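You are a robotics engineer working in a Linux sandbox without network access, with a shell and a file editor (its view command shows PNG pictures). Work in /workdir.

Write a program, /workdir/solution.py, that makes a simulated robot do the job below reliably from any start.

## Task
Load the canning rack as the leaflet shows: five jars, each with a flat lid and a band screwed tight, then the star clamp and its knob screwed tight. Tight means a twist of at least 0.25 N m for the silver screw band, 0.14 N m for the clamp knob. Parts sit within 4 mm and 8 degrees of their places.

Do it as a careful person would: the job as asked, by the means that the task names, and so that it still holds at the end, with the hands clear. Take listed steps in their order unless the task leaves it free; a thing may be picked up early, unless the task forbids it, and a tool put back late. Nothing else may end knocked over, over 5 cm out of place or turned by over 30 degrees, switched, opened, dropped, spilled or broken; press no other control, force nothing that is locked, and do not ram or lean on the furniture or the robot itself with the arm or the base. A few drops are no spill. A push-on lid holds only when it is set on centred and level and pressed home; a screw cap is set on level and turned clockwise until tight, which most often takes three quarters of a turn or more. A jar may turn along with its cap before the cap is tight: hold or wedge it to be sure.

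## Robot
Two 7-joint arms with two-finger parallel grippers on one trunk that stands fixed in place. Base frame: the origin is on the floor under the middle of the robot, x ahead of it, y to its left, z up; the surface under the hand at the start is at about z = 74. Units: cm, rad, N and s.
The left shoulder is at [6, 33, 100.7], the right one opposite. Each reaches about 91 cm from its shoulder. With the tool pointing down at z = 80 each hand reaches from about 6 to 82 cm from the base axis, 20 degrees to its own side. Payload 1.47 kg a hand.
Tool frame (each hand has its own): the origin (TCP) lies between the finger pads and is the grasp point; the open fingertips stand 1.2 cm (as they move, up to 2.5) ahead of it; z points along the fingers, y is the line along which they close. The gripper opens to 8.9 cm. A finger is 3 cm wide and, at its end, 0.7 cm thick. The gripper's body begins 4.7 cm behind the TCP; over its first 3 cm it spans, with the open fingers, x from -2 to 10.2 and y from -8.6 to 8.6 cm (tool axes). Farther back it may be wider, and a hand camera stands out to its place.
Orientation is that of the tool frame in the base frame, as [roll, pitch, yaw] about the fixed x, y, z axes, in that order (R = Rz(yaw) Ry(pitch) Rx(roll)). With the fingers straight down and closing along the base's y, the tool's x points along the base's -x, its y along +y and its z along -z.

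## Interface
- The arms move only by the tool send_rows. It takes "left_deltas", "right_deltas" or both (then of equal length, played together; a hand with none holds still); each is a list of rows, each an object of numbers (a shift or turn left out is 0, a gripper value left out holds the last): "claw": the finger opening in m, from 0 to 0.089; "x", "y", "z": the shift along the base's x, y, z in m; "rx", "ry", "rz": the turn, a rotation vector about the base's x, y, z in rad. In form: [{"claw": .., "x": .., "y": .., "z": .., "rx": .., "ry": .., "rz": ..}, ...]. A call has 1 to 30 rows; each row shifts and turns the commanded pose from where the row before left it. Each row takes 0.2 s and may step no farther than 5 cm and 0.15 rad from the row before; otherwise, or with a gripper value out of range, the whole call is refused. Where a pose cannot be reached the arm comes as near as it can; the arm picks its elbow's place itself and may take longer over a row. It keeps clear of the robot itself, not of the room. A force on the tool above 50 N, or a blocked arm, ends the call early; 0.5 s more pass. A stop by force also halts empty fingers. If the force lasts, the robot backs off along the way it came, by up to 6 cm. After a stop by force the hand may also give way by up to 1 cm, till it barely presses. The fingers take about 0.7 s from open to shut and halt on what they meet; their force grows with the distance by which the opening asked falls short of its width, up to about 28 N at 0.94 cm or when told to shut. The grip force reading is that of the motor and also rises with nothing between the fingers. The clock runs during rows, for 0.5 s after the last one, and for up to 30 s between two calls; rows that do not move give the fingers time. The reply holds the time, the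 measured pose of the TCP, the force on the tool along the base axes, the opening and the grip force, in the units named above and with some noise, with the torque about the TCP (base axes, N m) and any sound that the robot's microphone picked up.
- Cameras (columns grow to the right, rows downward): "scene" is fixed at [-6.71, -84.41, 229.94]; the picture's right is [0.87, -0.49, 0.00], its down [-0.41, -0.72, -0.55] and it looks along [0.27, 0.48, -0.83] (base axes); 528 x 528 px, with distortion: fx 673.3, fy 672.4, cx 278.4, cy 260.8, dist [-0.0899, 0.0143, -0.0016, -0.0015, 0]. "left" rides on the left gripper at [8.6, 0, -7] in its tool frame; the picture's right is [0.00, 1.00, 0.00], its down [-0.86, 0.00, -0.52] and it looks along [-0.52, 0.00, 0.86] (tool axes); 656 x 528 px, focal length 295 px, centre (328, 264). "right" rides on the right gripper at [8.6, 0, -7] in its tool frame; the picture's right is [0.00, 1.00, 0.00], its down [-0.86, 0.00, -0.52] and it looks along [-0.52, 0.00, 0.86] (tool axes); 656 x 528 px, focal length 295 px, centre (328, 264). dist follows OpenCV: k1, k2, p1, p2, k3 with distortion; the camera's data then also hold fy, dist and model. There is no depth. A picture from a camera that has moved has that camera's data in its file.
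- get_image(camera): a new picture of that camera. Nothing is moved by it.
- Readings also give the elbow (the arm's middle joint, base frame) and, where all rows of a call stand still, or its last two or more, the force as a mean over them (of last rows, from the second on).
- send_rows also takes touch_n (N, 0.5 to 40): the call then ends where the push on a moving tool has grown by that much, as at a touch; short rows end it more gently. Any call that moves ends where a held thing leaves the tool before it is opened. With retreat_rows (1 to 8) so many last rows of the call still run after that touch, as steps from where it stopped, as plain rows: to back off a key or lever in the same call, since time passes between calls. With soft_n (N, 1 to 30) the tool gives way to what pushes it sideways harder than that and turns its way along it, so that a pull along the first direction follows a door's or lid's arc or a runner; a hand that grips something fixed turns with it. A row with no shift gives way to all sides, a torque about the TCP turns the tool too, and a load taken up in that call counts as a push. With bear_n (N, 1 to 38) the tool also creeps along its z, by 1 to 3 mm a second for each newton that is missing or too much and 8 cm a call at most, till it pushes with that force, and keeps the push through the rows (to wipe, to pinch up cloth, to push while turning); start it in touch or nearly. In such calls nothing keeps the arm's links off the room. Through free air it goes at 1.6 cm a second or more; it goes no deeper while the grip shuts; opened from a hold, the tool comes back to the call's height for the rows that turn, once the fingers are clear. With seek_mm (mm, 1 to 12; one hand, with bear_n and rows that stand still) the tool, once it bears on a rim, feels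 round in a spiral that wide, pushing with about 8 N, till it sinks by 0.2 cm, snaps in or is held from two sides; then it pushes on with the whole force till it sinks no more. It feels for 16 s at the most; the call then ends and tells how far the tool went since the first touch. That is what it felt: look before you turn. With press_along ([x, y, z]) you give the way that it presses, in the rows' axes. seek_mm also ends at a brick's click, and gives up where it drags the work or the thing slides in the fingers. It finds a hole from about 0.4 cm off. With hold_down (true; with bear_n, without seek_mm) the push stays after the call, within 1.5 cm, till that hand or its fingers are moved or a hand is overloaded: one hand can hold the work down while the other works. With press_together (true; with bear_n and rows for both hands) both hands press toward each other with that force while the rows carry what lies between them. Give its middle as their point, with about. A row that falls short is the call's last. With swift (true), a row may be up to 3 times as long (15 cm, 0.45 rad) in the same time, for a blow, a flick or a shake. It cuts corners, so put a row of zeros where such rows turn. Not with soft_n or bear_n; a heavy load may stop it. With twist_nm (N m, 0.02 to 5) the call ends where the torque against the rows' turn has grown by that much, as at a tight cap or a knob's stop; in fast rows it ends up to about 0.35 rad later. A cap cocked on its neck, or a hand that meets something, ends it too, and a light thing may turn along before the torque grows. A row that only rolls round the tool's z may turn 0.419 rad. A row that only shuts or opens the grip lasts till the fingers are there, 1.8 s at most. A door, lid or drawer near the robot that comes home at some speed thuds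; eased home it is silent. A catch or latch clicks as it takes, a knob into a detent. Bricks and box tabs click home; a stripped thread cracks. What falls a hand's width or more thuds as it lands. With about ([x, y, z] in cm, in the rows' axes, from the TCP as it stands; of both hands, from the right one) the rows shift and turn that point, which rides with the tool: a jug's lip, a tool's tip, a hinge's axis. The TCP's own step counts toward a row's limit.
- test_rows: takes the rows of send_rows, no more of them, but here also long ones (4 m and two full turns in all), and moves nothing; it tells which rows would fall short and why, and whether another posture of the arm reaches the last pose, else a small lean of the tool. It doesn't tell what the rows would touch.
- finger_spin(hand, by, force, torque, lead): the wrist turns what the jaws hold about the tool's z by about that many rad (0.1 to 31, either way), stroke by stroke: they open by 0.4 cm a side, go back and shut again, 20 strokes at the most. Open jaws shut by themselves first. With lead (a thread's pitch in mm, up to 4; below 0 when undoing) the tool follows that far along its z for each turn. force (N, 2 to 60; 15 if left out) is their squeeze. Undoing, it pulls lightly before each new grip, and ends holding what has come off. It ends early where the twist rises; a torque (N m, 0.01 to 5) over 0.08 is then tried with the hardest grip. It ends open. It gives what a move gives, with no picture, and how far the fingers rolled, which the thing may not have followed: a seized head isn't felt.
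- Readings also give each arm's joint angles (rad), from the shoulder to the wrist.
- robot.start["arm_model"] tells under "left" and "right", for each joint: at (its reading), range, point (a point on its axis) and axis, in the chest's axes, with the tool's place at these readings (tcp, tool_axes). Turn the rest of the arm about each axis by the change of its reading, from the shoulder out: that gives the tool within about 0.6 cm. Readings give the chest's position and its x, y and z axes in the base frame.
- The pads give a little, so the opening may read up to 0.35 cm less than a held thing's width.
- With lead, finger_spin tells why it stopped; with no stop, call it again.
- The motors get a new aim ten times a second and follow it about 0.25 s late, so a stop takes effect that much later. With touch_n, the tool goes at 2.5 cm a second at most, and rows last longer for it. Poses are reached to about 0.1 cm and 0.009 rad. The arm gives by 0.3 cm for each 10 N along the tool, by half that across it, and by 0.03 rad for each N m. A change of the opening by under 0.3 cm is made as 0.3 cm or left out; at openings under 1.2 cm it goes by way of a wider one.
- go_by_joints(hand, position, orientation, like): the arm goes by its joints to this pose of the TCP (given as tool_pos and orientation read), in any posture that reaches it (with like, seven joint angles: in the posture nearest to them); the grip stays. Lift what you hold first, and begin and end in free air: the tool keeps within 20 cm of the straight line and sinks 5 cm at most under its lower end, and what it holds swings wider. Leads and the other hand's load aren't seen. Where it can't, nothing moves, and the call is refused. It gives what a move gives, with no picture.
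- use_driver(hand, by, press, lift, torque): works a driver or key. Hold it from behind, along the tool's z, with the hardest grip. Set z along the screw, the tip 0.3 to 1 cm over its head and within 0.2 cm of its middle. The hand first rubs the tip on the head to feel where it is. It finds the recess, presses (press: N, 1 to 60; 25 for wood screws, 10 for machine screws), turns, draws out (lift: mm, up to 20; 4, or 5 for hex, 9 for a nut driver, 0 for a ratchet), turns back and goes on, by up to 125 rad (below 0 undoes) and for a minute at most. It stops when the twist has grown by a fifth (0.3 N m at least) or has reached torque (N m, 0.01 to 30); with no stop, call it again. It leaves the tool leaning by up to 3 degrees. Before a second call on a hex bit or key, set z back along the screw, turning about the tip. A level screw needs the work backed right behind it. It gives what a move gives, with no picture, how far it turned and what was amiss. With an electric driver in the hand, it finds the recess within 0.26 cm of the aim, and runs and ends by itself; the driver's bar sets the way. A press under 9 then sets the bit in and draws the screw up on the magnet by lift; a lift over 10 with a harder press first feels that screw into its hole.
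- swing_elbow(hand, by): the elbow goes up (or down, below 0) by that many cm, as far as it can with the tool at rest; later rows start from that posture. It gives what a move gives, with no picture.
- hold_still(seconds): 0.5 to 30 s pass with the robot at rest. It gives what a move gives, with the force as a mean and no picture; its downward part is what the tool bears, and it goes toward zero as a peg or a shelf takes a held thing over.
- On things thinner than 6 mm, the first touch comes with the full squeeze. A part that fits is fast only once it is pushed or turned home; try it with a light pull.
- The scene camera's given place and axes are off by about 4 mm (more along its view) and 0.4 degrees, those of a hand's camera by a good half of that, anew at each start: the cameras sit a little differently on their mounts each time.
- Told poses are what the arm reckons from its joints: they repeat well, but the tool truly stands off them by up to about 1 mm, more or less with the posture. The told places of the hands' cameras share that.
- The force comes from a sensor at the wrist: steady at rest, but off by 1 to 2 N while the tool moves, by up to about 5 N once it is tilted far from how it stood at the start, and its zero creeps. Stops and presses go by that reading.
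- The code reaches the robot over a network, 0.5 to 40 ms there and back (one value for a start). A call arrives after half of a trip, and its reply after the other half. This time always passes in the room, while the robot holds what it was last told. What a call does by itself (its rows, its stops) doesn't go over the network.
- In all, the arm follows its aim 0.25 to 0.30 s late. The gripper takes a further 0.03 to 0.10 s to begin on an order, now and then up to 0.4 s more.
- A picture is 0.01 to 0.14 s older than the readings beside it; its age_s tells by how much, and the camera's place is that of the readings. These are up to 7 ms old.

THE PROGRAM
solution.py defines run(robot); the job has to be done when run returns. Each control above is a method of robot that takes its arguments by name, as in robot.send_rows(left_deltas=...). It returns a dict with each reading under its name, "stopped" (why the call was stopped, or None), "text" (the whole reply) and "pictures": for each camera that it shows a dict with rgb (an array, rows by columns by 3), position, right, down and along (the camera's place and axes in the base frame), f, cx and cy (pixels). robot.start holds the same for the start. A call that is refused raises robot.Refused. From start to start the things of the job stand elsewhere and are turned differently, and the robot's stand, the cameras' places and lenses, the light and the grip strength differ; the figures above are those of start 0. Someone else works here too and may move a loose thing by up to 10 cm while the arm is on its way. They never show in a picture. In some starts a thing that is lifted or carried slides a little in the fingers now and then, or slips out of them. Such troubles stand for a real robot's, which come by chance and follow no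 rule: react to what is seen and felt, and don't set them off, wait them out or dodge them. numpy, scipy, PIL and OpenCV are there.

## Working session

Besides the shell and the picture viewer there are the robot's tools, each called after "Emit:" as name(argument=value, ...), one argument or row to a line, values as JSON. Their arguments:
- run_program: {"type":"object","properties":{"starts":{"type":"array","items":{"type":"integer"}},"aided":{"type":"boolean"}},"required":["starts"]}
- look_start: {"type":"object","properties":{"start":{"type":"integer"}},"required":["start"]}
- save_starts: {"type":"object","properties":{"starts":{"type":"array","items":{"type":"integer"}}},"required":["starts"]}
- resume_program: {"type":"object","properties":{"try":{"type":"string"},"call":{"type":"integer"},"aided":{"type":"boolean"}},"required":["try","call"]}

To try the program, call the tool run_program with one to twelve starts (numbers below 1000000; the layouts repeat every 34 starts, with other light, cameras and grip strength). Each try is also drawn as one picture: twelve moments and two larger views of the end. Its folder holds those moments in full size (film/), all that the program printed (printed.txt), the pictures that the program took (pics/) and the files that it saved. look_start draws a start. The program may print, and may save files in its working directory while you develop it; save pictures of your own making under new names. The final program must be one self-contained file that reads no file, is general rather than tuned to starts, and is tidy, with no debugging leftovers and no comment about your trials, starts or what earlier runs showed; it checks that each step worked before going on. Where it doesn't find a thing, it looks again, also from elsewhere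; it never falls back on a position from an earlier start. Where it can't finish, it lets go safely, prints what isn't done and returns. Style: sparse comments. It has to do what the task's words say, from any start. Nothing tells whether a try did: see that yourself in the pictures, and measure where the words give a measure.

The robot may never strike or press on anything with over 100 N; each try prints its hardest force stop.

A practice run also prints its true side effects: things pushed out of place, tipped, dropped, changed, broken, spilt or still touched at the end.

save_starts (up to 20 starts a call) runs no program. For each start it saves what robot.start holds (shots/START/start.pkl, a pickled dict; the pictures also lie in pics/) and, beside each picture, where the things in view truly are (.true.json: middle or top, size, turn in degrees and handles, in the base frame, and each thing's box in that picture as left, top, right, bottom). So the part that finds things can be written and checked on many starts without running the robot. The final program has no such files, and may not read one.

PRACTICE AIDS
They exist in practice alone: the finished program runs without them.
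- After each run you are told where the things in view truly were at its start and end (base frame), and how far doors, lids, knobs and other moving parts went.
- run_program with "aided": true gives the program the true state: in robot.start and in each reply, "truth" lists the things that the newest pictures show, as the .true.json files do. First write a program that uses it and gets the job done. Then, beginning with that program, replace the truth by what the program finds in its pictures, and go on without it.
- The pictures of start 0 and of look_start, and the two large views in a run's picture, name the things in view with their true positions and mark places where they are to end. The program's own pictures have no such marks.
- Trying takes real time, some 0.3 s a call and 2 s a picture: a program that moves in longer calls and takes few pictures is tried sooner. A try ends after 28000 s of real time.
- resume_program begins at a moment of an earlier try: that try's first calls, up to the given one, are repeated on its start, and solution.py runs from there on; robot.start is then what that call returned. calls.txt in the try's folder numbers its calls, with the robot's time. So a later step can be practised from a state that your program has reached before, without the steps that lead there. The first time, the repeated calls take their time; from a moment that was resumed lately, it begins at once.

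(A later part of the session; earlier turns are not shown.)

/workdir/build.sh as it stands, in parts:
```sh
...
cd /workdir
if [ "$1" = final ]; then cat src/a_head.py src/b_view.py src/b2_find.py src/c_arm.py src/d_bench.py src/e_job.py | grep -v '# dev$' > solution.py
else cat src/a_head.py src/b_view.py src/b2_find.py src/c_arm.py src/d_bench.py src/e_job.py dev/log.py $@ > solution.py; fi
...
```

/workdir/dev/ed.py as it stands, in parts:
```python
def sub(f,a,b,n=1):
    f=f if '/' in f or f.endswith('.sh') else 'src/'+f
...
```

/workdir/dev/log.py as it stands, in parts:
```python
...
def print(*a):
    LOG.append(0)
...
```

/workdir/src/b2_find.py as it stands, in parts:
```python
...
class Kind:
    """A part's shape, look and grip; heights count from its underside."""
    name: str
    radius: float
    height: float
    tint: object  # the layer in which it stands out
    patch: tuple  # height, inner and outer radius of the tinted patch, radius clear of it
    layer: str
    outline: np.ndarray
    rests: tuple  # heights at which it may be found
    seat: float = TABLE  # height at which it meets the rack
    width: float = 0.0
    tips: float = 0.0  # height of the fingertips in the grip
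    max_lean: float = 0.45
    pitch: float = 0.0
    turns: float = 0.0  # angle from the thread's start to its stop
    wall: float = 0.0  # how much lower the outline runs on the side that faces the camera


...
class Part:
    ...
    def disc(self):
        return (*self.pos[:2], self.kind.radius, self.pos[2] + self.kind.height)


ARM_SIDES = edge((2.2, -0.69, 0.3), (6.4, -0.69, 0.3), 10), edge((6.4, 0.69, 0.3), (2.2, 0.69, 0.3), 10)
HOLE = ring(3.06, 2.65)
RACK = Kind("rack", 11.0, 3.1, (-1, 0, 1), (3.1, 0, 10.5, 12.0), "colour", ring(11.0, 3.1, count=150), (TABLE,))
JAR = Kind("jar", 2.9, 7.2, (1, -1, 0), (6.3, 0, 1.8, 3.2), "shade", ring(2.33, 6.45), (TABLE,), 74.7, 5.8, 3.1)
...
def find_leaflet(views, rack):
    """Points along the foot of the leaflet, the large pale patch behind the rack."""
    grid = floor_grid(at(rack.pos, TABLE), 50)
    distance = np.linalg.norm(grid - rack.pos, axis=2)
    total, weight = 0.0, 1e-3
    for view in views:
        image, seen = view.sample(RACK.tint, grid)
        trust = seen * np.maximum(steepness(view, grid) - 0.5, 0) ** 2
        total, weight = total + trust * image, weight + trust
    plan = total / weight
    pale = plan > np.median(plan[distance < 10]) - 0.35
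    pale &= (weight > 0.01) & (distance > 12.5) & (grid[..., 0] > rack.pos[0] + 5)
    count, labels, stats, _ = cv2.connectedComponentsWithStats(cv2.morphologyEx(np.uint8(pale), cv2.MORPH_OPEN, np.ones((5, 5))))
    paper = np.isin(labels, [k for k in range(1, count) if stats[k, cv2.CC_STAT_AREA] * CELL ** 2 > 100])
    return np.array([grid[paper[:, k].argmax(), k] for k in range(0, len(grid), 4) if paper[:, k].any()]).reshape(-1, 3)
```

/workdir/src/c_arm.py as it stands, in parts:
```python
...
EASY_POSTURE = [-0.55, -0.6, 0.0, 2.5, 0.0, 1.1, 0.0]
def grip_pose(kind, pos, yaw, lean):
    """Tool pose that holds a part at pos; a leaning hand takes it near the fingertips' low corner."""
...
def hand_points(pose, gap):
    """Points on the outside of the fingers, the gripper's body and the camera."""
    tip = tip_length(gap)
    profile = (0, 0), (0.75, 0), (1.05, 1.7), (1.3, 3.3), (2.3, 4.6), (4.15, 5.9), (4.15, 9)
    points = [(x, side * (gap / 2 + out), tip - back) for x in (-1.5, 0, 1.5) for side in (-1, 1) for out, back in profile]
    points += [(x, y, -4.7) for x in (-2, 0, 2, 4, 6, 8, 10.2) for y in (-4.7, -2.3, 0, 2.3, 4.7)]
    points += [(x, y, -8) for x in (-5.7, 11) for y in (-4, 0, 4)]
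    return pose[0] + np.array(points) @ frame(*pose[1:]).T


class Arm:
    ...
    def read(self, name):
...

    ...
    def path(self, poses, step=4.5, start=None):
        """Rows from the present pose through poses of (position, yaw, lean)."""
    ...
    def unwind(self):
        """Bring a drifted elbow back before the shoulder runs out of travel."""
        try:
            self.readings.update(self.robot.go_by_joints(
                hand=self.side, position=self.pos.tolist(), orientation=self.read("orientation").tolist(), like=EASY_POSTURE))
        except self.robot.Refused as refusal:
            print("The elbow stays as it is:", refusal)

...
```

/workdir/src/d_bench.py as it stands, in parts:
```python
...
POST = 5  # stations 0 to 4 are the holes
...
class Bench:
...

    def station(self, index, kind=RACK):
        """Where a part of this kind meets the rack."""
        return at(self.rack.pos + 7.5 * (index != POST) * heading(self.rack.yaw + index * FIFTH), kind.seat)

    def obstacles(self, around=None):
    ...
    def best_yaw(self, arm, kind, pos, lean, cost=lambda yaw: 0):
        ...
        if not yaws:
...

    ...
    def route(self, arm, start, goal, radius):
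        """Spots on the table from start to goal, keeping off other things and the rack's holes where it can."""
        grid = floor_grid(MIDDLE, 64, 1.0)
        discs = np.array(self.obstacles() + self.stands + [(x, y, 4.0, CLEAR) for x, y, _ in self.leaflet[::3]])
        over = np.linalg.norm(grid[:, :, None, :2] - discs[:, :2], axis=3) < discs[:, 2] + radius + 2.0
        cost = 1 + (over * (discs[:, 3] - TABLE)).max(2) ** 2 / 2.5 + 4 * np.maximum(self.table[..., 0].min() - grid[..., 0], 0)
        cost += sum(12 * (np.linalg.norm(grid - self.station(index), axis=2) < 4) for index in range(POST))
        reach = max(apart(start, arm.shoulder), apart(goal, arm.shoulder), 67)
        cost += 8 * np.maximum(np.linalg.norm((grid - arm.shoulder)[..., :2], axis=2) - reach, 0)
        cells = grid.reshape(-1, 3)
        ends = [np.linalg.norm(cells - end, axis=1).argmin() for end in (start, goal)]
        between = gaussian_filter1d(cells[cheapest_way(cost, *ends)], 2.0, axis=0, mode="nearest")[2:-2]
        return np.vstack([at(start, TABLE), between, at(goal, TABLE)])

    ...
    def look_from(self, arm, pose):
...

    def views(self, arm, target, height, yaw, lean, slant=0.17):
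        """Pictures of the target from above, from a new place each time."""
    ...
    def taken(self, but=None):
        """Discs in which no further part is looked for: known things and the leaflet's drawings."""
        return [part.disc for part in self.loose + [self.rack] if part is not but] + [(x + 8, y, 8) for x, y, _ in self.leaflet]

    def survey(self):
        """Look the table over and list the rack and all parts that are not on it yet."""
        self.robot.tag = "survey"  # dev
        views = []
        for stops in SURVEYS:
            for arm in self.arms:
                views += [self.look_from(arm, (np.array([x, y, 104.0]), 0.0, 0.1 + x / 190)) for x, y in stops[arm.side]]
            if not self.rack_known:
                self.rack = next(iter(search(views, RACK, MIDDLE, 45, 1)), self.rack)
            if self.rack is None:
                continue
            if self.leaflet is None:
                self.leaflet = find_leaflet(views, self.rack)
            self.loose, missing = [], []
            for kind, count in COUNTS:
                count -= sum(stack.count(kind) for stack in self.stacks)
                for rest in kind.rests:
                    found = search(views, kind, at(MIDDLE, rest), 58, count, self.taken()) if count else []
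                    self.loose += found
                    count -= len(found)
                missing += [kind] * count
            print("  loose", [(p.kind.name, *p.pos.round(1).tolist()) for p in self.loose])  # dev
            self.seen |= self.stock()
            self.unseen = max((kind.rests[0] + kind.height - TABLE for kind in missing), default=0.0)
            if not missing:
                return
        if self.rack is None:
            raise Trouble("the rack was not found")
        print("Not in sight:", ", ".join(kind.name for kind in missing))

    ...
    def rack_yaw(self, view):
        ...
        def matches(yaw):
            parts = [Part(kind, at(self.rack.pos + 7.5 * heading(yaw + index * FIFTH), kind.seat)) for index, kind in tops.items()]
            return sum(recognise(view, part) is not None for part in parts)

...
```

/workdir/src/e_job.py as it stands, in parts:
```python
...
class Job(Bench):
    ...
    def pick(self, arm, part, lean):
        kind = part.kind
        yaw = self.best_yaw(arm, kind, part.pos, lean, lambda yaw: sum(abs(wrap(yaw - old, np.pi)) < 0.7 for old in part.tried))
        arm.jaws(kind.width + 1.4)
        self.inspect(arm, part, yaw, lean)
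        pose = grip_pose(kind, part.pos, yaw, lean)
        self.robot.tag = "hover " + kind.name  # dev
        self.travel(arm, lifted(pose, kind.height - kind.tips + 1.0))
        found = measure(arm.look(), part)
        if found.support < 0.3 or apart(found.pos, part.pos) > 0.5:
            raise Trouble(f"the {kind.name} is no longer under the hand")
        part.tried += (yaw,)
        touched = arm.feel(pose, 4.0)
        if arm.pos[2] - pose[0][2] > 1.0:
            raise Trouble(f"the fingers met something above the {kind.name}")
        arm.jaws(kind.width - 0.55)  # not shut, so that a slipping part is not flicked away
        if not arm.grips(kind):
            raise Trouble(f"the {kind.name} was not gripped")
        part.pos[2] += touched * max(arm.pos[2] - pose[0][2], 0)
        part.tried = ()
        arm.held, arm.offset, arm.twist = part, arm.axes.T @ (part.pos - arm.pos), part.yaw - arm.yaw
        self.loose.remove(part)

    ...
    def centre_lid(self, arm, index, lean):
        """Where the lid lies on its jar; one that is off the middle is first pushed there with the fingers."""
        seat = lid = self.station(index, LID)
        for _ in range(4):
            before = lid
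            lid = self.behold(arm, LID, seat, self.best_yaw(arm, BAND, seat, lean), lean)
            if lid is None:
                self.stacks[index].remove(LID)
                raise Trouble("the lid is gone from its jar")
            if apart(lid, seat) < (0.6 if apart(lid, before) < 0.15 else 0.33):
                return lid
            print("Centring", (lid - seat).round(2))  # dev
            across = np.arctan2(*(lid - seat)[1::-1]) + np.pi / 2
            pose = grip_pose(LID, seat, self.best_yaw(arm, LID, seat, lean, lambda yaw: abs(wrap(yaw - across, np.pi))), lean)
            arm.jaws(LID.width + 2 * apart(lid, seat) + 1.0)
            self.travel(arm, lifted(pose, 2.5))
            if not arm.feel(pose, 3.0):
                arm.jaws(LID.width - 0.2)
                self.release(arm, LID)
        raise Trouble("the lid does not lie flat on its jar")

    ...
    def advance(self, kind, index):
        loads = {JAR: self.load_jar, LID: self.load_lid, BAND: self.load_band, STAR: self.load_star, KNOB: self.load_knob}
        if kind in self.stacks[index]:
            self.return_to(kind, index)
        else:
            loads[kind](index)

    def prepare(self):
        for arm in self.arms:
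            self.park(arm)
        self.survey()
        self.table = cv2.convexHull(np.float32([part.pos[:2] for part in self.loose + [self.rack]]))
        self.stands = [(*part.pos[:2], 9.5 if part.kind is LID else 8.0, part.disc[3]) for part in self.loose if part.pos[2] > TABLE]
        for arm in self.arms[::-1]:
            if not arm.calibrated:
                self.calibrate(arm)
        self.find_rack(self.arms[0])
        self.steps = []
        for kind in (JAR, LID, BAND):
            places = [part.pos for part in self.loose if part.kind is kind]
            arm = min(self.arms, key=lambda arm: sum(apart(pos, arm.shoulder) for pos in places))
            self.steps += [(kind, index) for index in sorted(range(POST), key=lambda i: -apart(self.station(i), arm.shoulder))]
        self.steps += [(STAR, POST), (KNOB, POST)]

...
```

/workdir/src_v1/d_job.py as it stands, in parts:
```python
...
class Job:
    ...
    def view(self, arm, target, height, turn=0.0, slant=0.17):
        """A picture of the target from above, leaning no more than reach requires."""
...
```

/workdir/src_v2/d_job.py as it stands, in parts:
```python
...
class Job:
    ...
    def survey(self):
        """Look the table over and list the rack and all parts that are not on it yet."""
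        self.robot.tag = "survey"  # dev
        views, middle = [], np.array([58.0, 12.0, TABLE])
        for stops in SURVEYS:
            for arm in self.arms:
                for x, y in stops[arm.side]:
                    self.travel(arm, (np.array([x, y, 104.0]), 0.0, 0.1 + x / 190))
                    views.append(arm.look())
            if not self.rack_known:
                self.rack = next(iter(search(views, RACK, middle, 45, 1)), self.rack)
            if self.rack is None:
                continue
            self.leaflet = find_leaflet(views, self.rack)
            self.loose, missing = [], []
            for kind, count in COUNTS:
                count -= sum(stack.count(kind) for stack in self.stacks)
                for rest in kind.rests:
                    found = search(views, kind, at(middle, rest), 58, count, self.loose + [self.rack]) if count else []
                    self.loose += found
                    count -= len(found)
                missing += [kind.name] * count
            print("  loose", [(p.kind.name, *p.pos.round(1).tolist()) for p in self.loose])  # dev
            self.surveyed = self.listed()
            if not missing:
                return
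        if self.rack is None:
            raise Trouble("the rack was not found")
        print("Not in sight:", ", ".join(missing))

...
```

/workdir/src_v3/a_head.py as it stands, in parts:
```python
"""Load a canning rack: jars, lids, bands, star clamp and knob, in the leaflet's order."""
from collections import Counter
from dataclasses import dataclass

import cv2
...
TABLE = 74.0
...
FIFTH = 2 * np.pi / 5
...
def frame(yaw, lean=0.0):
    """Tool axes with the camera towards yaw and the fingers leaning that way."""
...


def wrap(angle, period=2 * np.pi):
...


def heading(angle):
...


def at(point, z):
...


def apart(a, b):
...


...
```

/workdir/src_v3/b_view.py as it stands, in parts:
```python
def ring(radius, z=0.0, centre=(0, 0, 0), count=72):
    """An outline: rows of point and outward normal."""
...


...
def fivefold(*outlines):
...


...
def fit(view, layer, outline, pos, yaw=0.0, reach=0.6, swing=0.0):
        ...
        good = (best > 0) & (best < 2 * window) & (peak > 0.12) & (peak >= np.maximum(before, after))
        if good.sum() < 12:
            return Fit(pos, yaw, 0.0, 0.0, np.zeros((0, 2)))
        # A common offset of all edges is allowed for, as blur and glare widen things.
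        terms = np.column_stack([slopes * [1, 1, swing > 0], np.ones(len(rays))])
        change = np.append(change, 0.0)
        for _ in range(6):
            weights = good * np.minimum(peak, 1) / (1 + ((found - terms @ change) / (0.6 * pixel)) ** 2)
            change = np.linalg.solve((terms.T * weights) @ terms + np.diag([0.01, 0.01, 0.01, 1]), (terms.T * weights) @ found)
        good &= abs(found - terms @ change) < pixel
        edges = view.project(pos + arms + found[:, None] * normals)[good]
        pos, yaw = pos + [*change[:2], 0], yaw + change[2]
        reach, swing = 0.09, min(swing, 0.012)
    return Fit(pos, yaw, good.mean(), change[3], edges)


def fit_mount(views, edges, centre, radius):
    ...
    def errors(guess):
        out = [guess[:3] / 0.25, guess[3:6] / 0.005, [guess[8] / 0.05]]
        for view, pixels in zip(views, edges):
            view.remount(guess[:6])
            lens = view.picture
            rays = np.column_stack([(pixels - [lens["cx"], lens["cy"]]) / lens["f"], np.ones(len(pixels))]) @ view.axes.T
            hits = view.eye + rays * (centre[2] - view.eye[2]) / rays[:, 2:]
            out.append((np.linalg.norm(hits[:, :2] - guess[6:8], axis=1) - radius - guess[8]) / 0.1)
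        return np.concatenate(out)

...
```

```bash
cd /workdir && cp -r src src_v4 && python - <<'E'
import sys; sys.path.insert(0,'dev')
from ed import sub
sub('b_view.py','''            change = np.linalg.solve((terms.T * weights) @ terms + np.diag([0.01, 0.01, 0.01, 1]), (terms.T * weights) @ found)
''','''            weighted = terms.T * weights
            change = np.linalg.solve(weighted @ terms + np.diag([0.01, 0.01, 0.01, 1]), weighted @ found)
''')
sub('b_view.py','''            rays = np.column_stack([(pixels - [lens["cx"], lens["cy"]]) / lens["f"], np.ones(len(pixels))]) @ view.axes.T
''','''            slopes = (pixels - [lens["cx"], lens["cy"]]) / lens["f"]
            rays = np.column_stack([slopes, np.ones(len(slopes))]) @ view.axes.T
''')
s=open('src/b2_find.py').read()
a=s.index('RACK = Kind('); b=s.index('CELL = ')
s=s[:a]+'''RACK = Kind("rack", 11.0, 3.1, (-1, 0, 1), (3.1, 0, 10.5, 12.0), "colour", ring(11.0, 3.1, count=150))
JAR = Kind("jar", 2.9, 7.2, (1, -1, 0), (6.3, 0, 1.8, 3.2), "shade", ring(2.33, 6.45),
           seat=74.7, width=5.8, tips=3.1)
LID = Kind("lid", 2.4, 0.5, (0, 1, -1), (0.5, 0, 2.1, 2.7), "colour", ring(2.41, 0.45),
           rests=(75.8, TABLE), seat=81.6, width=4.8, tips=-0.8, max_lean=0.3)
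BAND = Kind("band", 2.8, 1.5, (0, 0, 1), (1.5, 2.05, 2.6, 3.1), "shade", ring(1.99, 1.5),
            seat=81.1, width=5.5, tips=0.3, max_lean=0.2, pitch=0.38, turns=6.4)
STAR = Kind("star", 7.0, 1.6, (-1, 0, 1), (1.0, 0.8, 1.8, 7.5), "blueness", fivefold(*ARM_SIDES),
            rests=(76.2, TABLE), seat=82.25, width=3.3, tips=0.55)
KNOB = Kind("knob", 1.7, 2.6, "blueness", (1.2, 0, 1.5, 2.2), "blueness", ring(1.65, 1.8),
            wall=1.0, seat=84.75, width=3.36, tips=0.4, pitch=0.15, turns=38.0)
'''+s[b:]
open('src/b2_find.py','w').write(s)
sub('b2_find.py','''    layer: str
    outline: np.ndarray
    rests: tuple  # heights at which it may be found
''','''    layer: str  # the layer in which its outline is fitted
    outline: np.ndarray
    wall: float = 0.0  # how much lower the outline runs on the side that faces the camera
    rests: tuple = (TABLE,)  # heights at which it may be found
''')
sub('b2_find.py','''thread's start to its stop
    wall: float = 0.0  # how much lower the outline runs on the side that faces the camera
''','''thread's start to its stop
''')
sub('b2_find.py','''    count, labels, stats, _ = cv2.connectedComponentsWithStats(cv2.morphologyEx(np.uint8(pale), cv2.MORPH_OPEN, np.ones((5, 5))))
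''','''    pale = cv2.morphologyEx(np.uint8(pale), cv2.MORPH_OPEN, np.ones((5, 5)))
    count, labels, stats, _ = cv2.connectedComponentsWithStats(pale)
''')
sub('c_arm.py','''    points = [(x, side * (gap / 2 + out), tip - back) for x in (-1.5, 0, 1.5) for side in (-1, 1) for out, back in profile]
''','''    points = [(x, side * (gap / 2 + out), tip - back)
              for x in (-1.5, 0, 1.5) for side in (-1, 1) for out, back in profile]
''')
sub('c_arm.py','''        try:
            self.readings.update(self.robot.go_by_joints(
                hand=self.side, position=self.pos.tolist(), orientation=self.read("orientation").tolist(), like=EASY_POSTURE))
''','''        here = {"position": self.pos.tolist(), "orientation": self.read("orientation").tolist()}
        try:
            self.readings.update(self.robot.go_by_joints(hand=self.side, like=EASY_POSTURE, **here))
''')
sub('d_bench.py','''        cost = 1 + (over * (discs[:, 3] - TABLE)).max(2) ** 2 / 2.5 + 4 * np.maximum(self.table[..., 0].min() - grid[..., 0], 0)
''','''        cost = 1 + (over * (discs[:, 3] - TABLE)).max(2) ** 2 / 2.5
        cost += 4 * np.maximum(self.table[..., 0].min() - grid[..., 0], 0)
''')
sub('d_bench.py','''        return [part.disc for part in self.loose + [self.rack] if part is not but] + [(x + 8, y, 8) for x, y, _ in self.leaflet]
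''','''        known = [part.disc for part in self.loose + [self.rack] if part is not but]
        return known + [(x + 8, y, 8) for x, y, _ in self.leaflet]
''')
sub('d_bench.py','''                views += [self.look_from(arm, (np.array([x, y, 104.0]), 0.0, 0.1 + x / 190)) for x, y in stops[arm.side]]
''','''                for x, y in stops[arm.side]:
                    views.append(self.look_from(arm, (np.array([x, y, 104.0]), 0.0, 0.1 + x / 190)))
''')
sub('d_bench.py','''            parts = [Part(kind, at(self.rack.pos + 7.5 * heading(yaw + index * FIFTH), kind.seat)) for index, kind in tops.items()]
''','''            parts = [Part(kind, self.station(index, kind, yaw - self.rack.yaw)) for index, kind in tops.items()]
''')
sub('d_bench.py','''    def station(self, index, kind=RACK):
        """Where a part of this kind meets the rack."""
        return at(self.rack.pos + 7.5 * (index != POST) * heading(self.rack.yaw + index * FIFTH), kind.seat)
''','''    def station(self, index, kind=RACK, turn=0.0):
        """Where a part of this kind meets the rack."""
        return at(self.rack.pos + 7.5 * (index != POST) * heading(self.rack.yaw + turn + index * FIFTH), kind.seat)
''')
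sub('e_job.py','''        yaw = self.best_yaw(arm, kind, part.pos, lean, lambda yaw: sum(abs(wrap(yaw - old, np.pi)) < 0.7 for old in part.tried))
''','''        yaw = self.best_yaw(arm, kind, part.pos, lean, part.failures)
''')
sub('b2_find.py','''        return (*self.pos[:2], self.kind.radius, self.pos[2] + self.kind.height)
''','''        return (*self.pos[:2], self.kind.radius, self.pos[2] + self.kind.height)

    def failures(self, yaw):
        return sum(abs(wrap(yaw - old, np.pi)) < 0.7 for old in self.tried)
''')
sub('e_job.py','''            pose = grip_pose(LID, seat, self.best_yaw(arm, LID, seat, lean, lambda yaw: abs(wrap(yaw - across, np.pi))), lean)
''','''            facing = self.best_yaw(arm, LID, seat, lean, lambda yaw: abs(wrap(yaw - across, np.pi)))
            pose = grip_pose(LID, seat, facing, lean)
''')
sub('e_job.py','''        loads = {JAR: self.load_jar, LID: self.load_lid, BAND: self.load_band, STAR: self.load_star, KNOB: self.load_knob}
''','''        loads = {JAR: self.load_jar, LID: self.load_lid, BAND: self.load_band,
                 STAR: self.load_star, KNOB: self.load_knob}
''')
sub('e_job.py','''        self.stands = [(*part.pos[:2], 9.5 if part.kind is LID else 8.0, part.disc[3]) for part in self.loose if part.pos[2] > TABLE]
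''','''        raised = [part for part in self.loose if part.pos[2] > TABLE]
        self.stands = [(*part.pos[:2], 9.5 if part.kind is LID else 8.0, part.disc[3]) for part in raised]
''')
sub('e_job.py','''            self.steps += [(kind, index) for index in sorted(range(POST), key=lambda i: -apart(self.station(i), arm.shoulder))]
''','''            far_first = sorted(range(POST), key=lambda index: -apart(self.station(index), arm.shoulder))
            self.steps += [(kind, index) for index in far_first]
''')
sub('a_head.py','''"""Load a canning rack: jars, lids, bands, star clamp and knob, in the leaflet's order."""''','''"""Load a canning rack: jars, lids, bands, star clamp and knob, in the leaflet's order.

Lengths are in cm. A pose is (position, yaw, lean), as in frame().
"""''')
E
./build.sh final; awk 'length>120{print FILENAME":"NR": "$0}' solution.py; python - <<'E'
import re,numpy as np
def kinds(d):
    g={'__name__':'__main__'}
    for f in ('a_head','b_view','b2_find'): exec(open('/workdir/%s/%s.py'%(d,f)).read(),g)
    return g
a,b=kinds('src'),kinds('src_v4')
for k in 'RACK JAR LID BAND STAR KNOB'.split():
    for f,v in vars(a[k]).items():
        if not np.array_equal(np.array(v,object),np.array(getattr(b[k],f),object)): print('DIFF',k,f)
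print('ok')
E
python dev/yawchk.py runs/030_start78 runs/030_start109 | cut -c1-80 | head -12; grep -n "dev\|STAT\|Logged\|\.tag\|truth" solution.py
```

```text
1231 solution.py
ok
0 4 none 0 rms 0.006 max 0.008 rim max 0.06 []
1 2 none 0 rms 0.011 max 0.012 rim max 0.07 []
2 2 none 0 rms 0.019 max 0.025 rim max 0.05 []
3 2 none 0 rms 0.002 max 0.003 rim max 0.07 []
4 2 none 0 rms 0.010 max 0.014 rim max 0.07 []
5 2 none 0 rms 0.010 max 0.013 rim max 0.15 []
6 2 none 0 rms 0.023 max 0.030 rim max 0.12 []
7 2 none 0 rms 0.021 max 0.024 rim max 0.11 []
8 2 none 0 rms 0.009 max 0.011 rim max 0.10 []
9 2 none 0 rms 0.003 max 0.004 rim max 0.12 []
10 2 none 0 rms 0.008 max 0.011 rim max 0.06 []
11 2 none 0 rms 0.007 max 0.009 rim max 0.06 []
359:    paper = np.isin(labels, [k for k in range(1, count) if stats[k, cv2.CC_STAT_AREA] * CELL ** 2 > 100])
```

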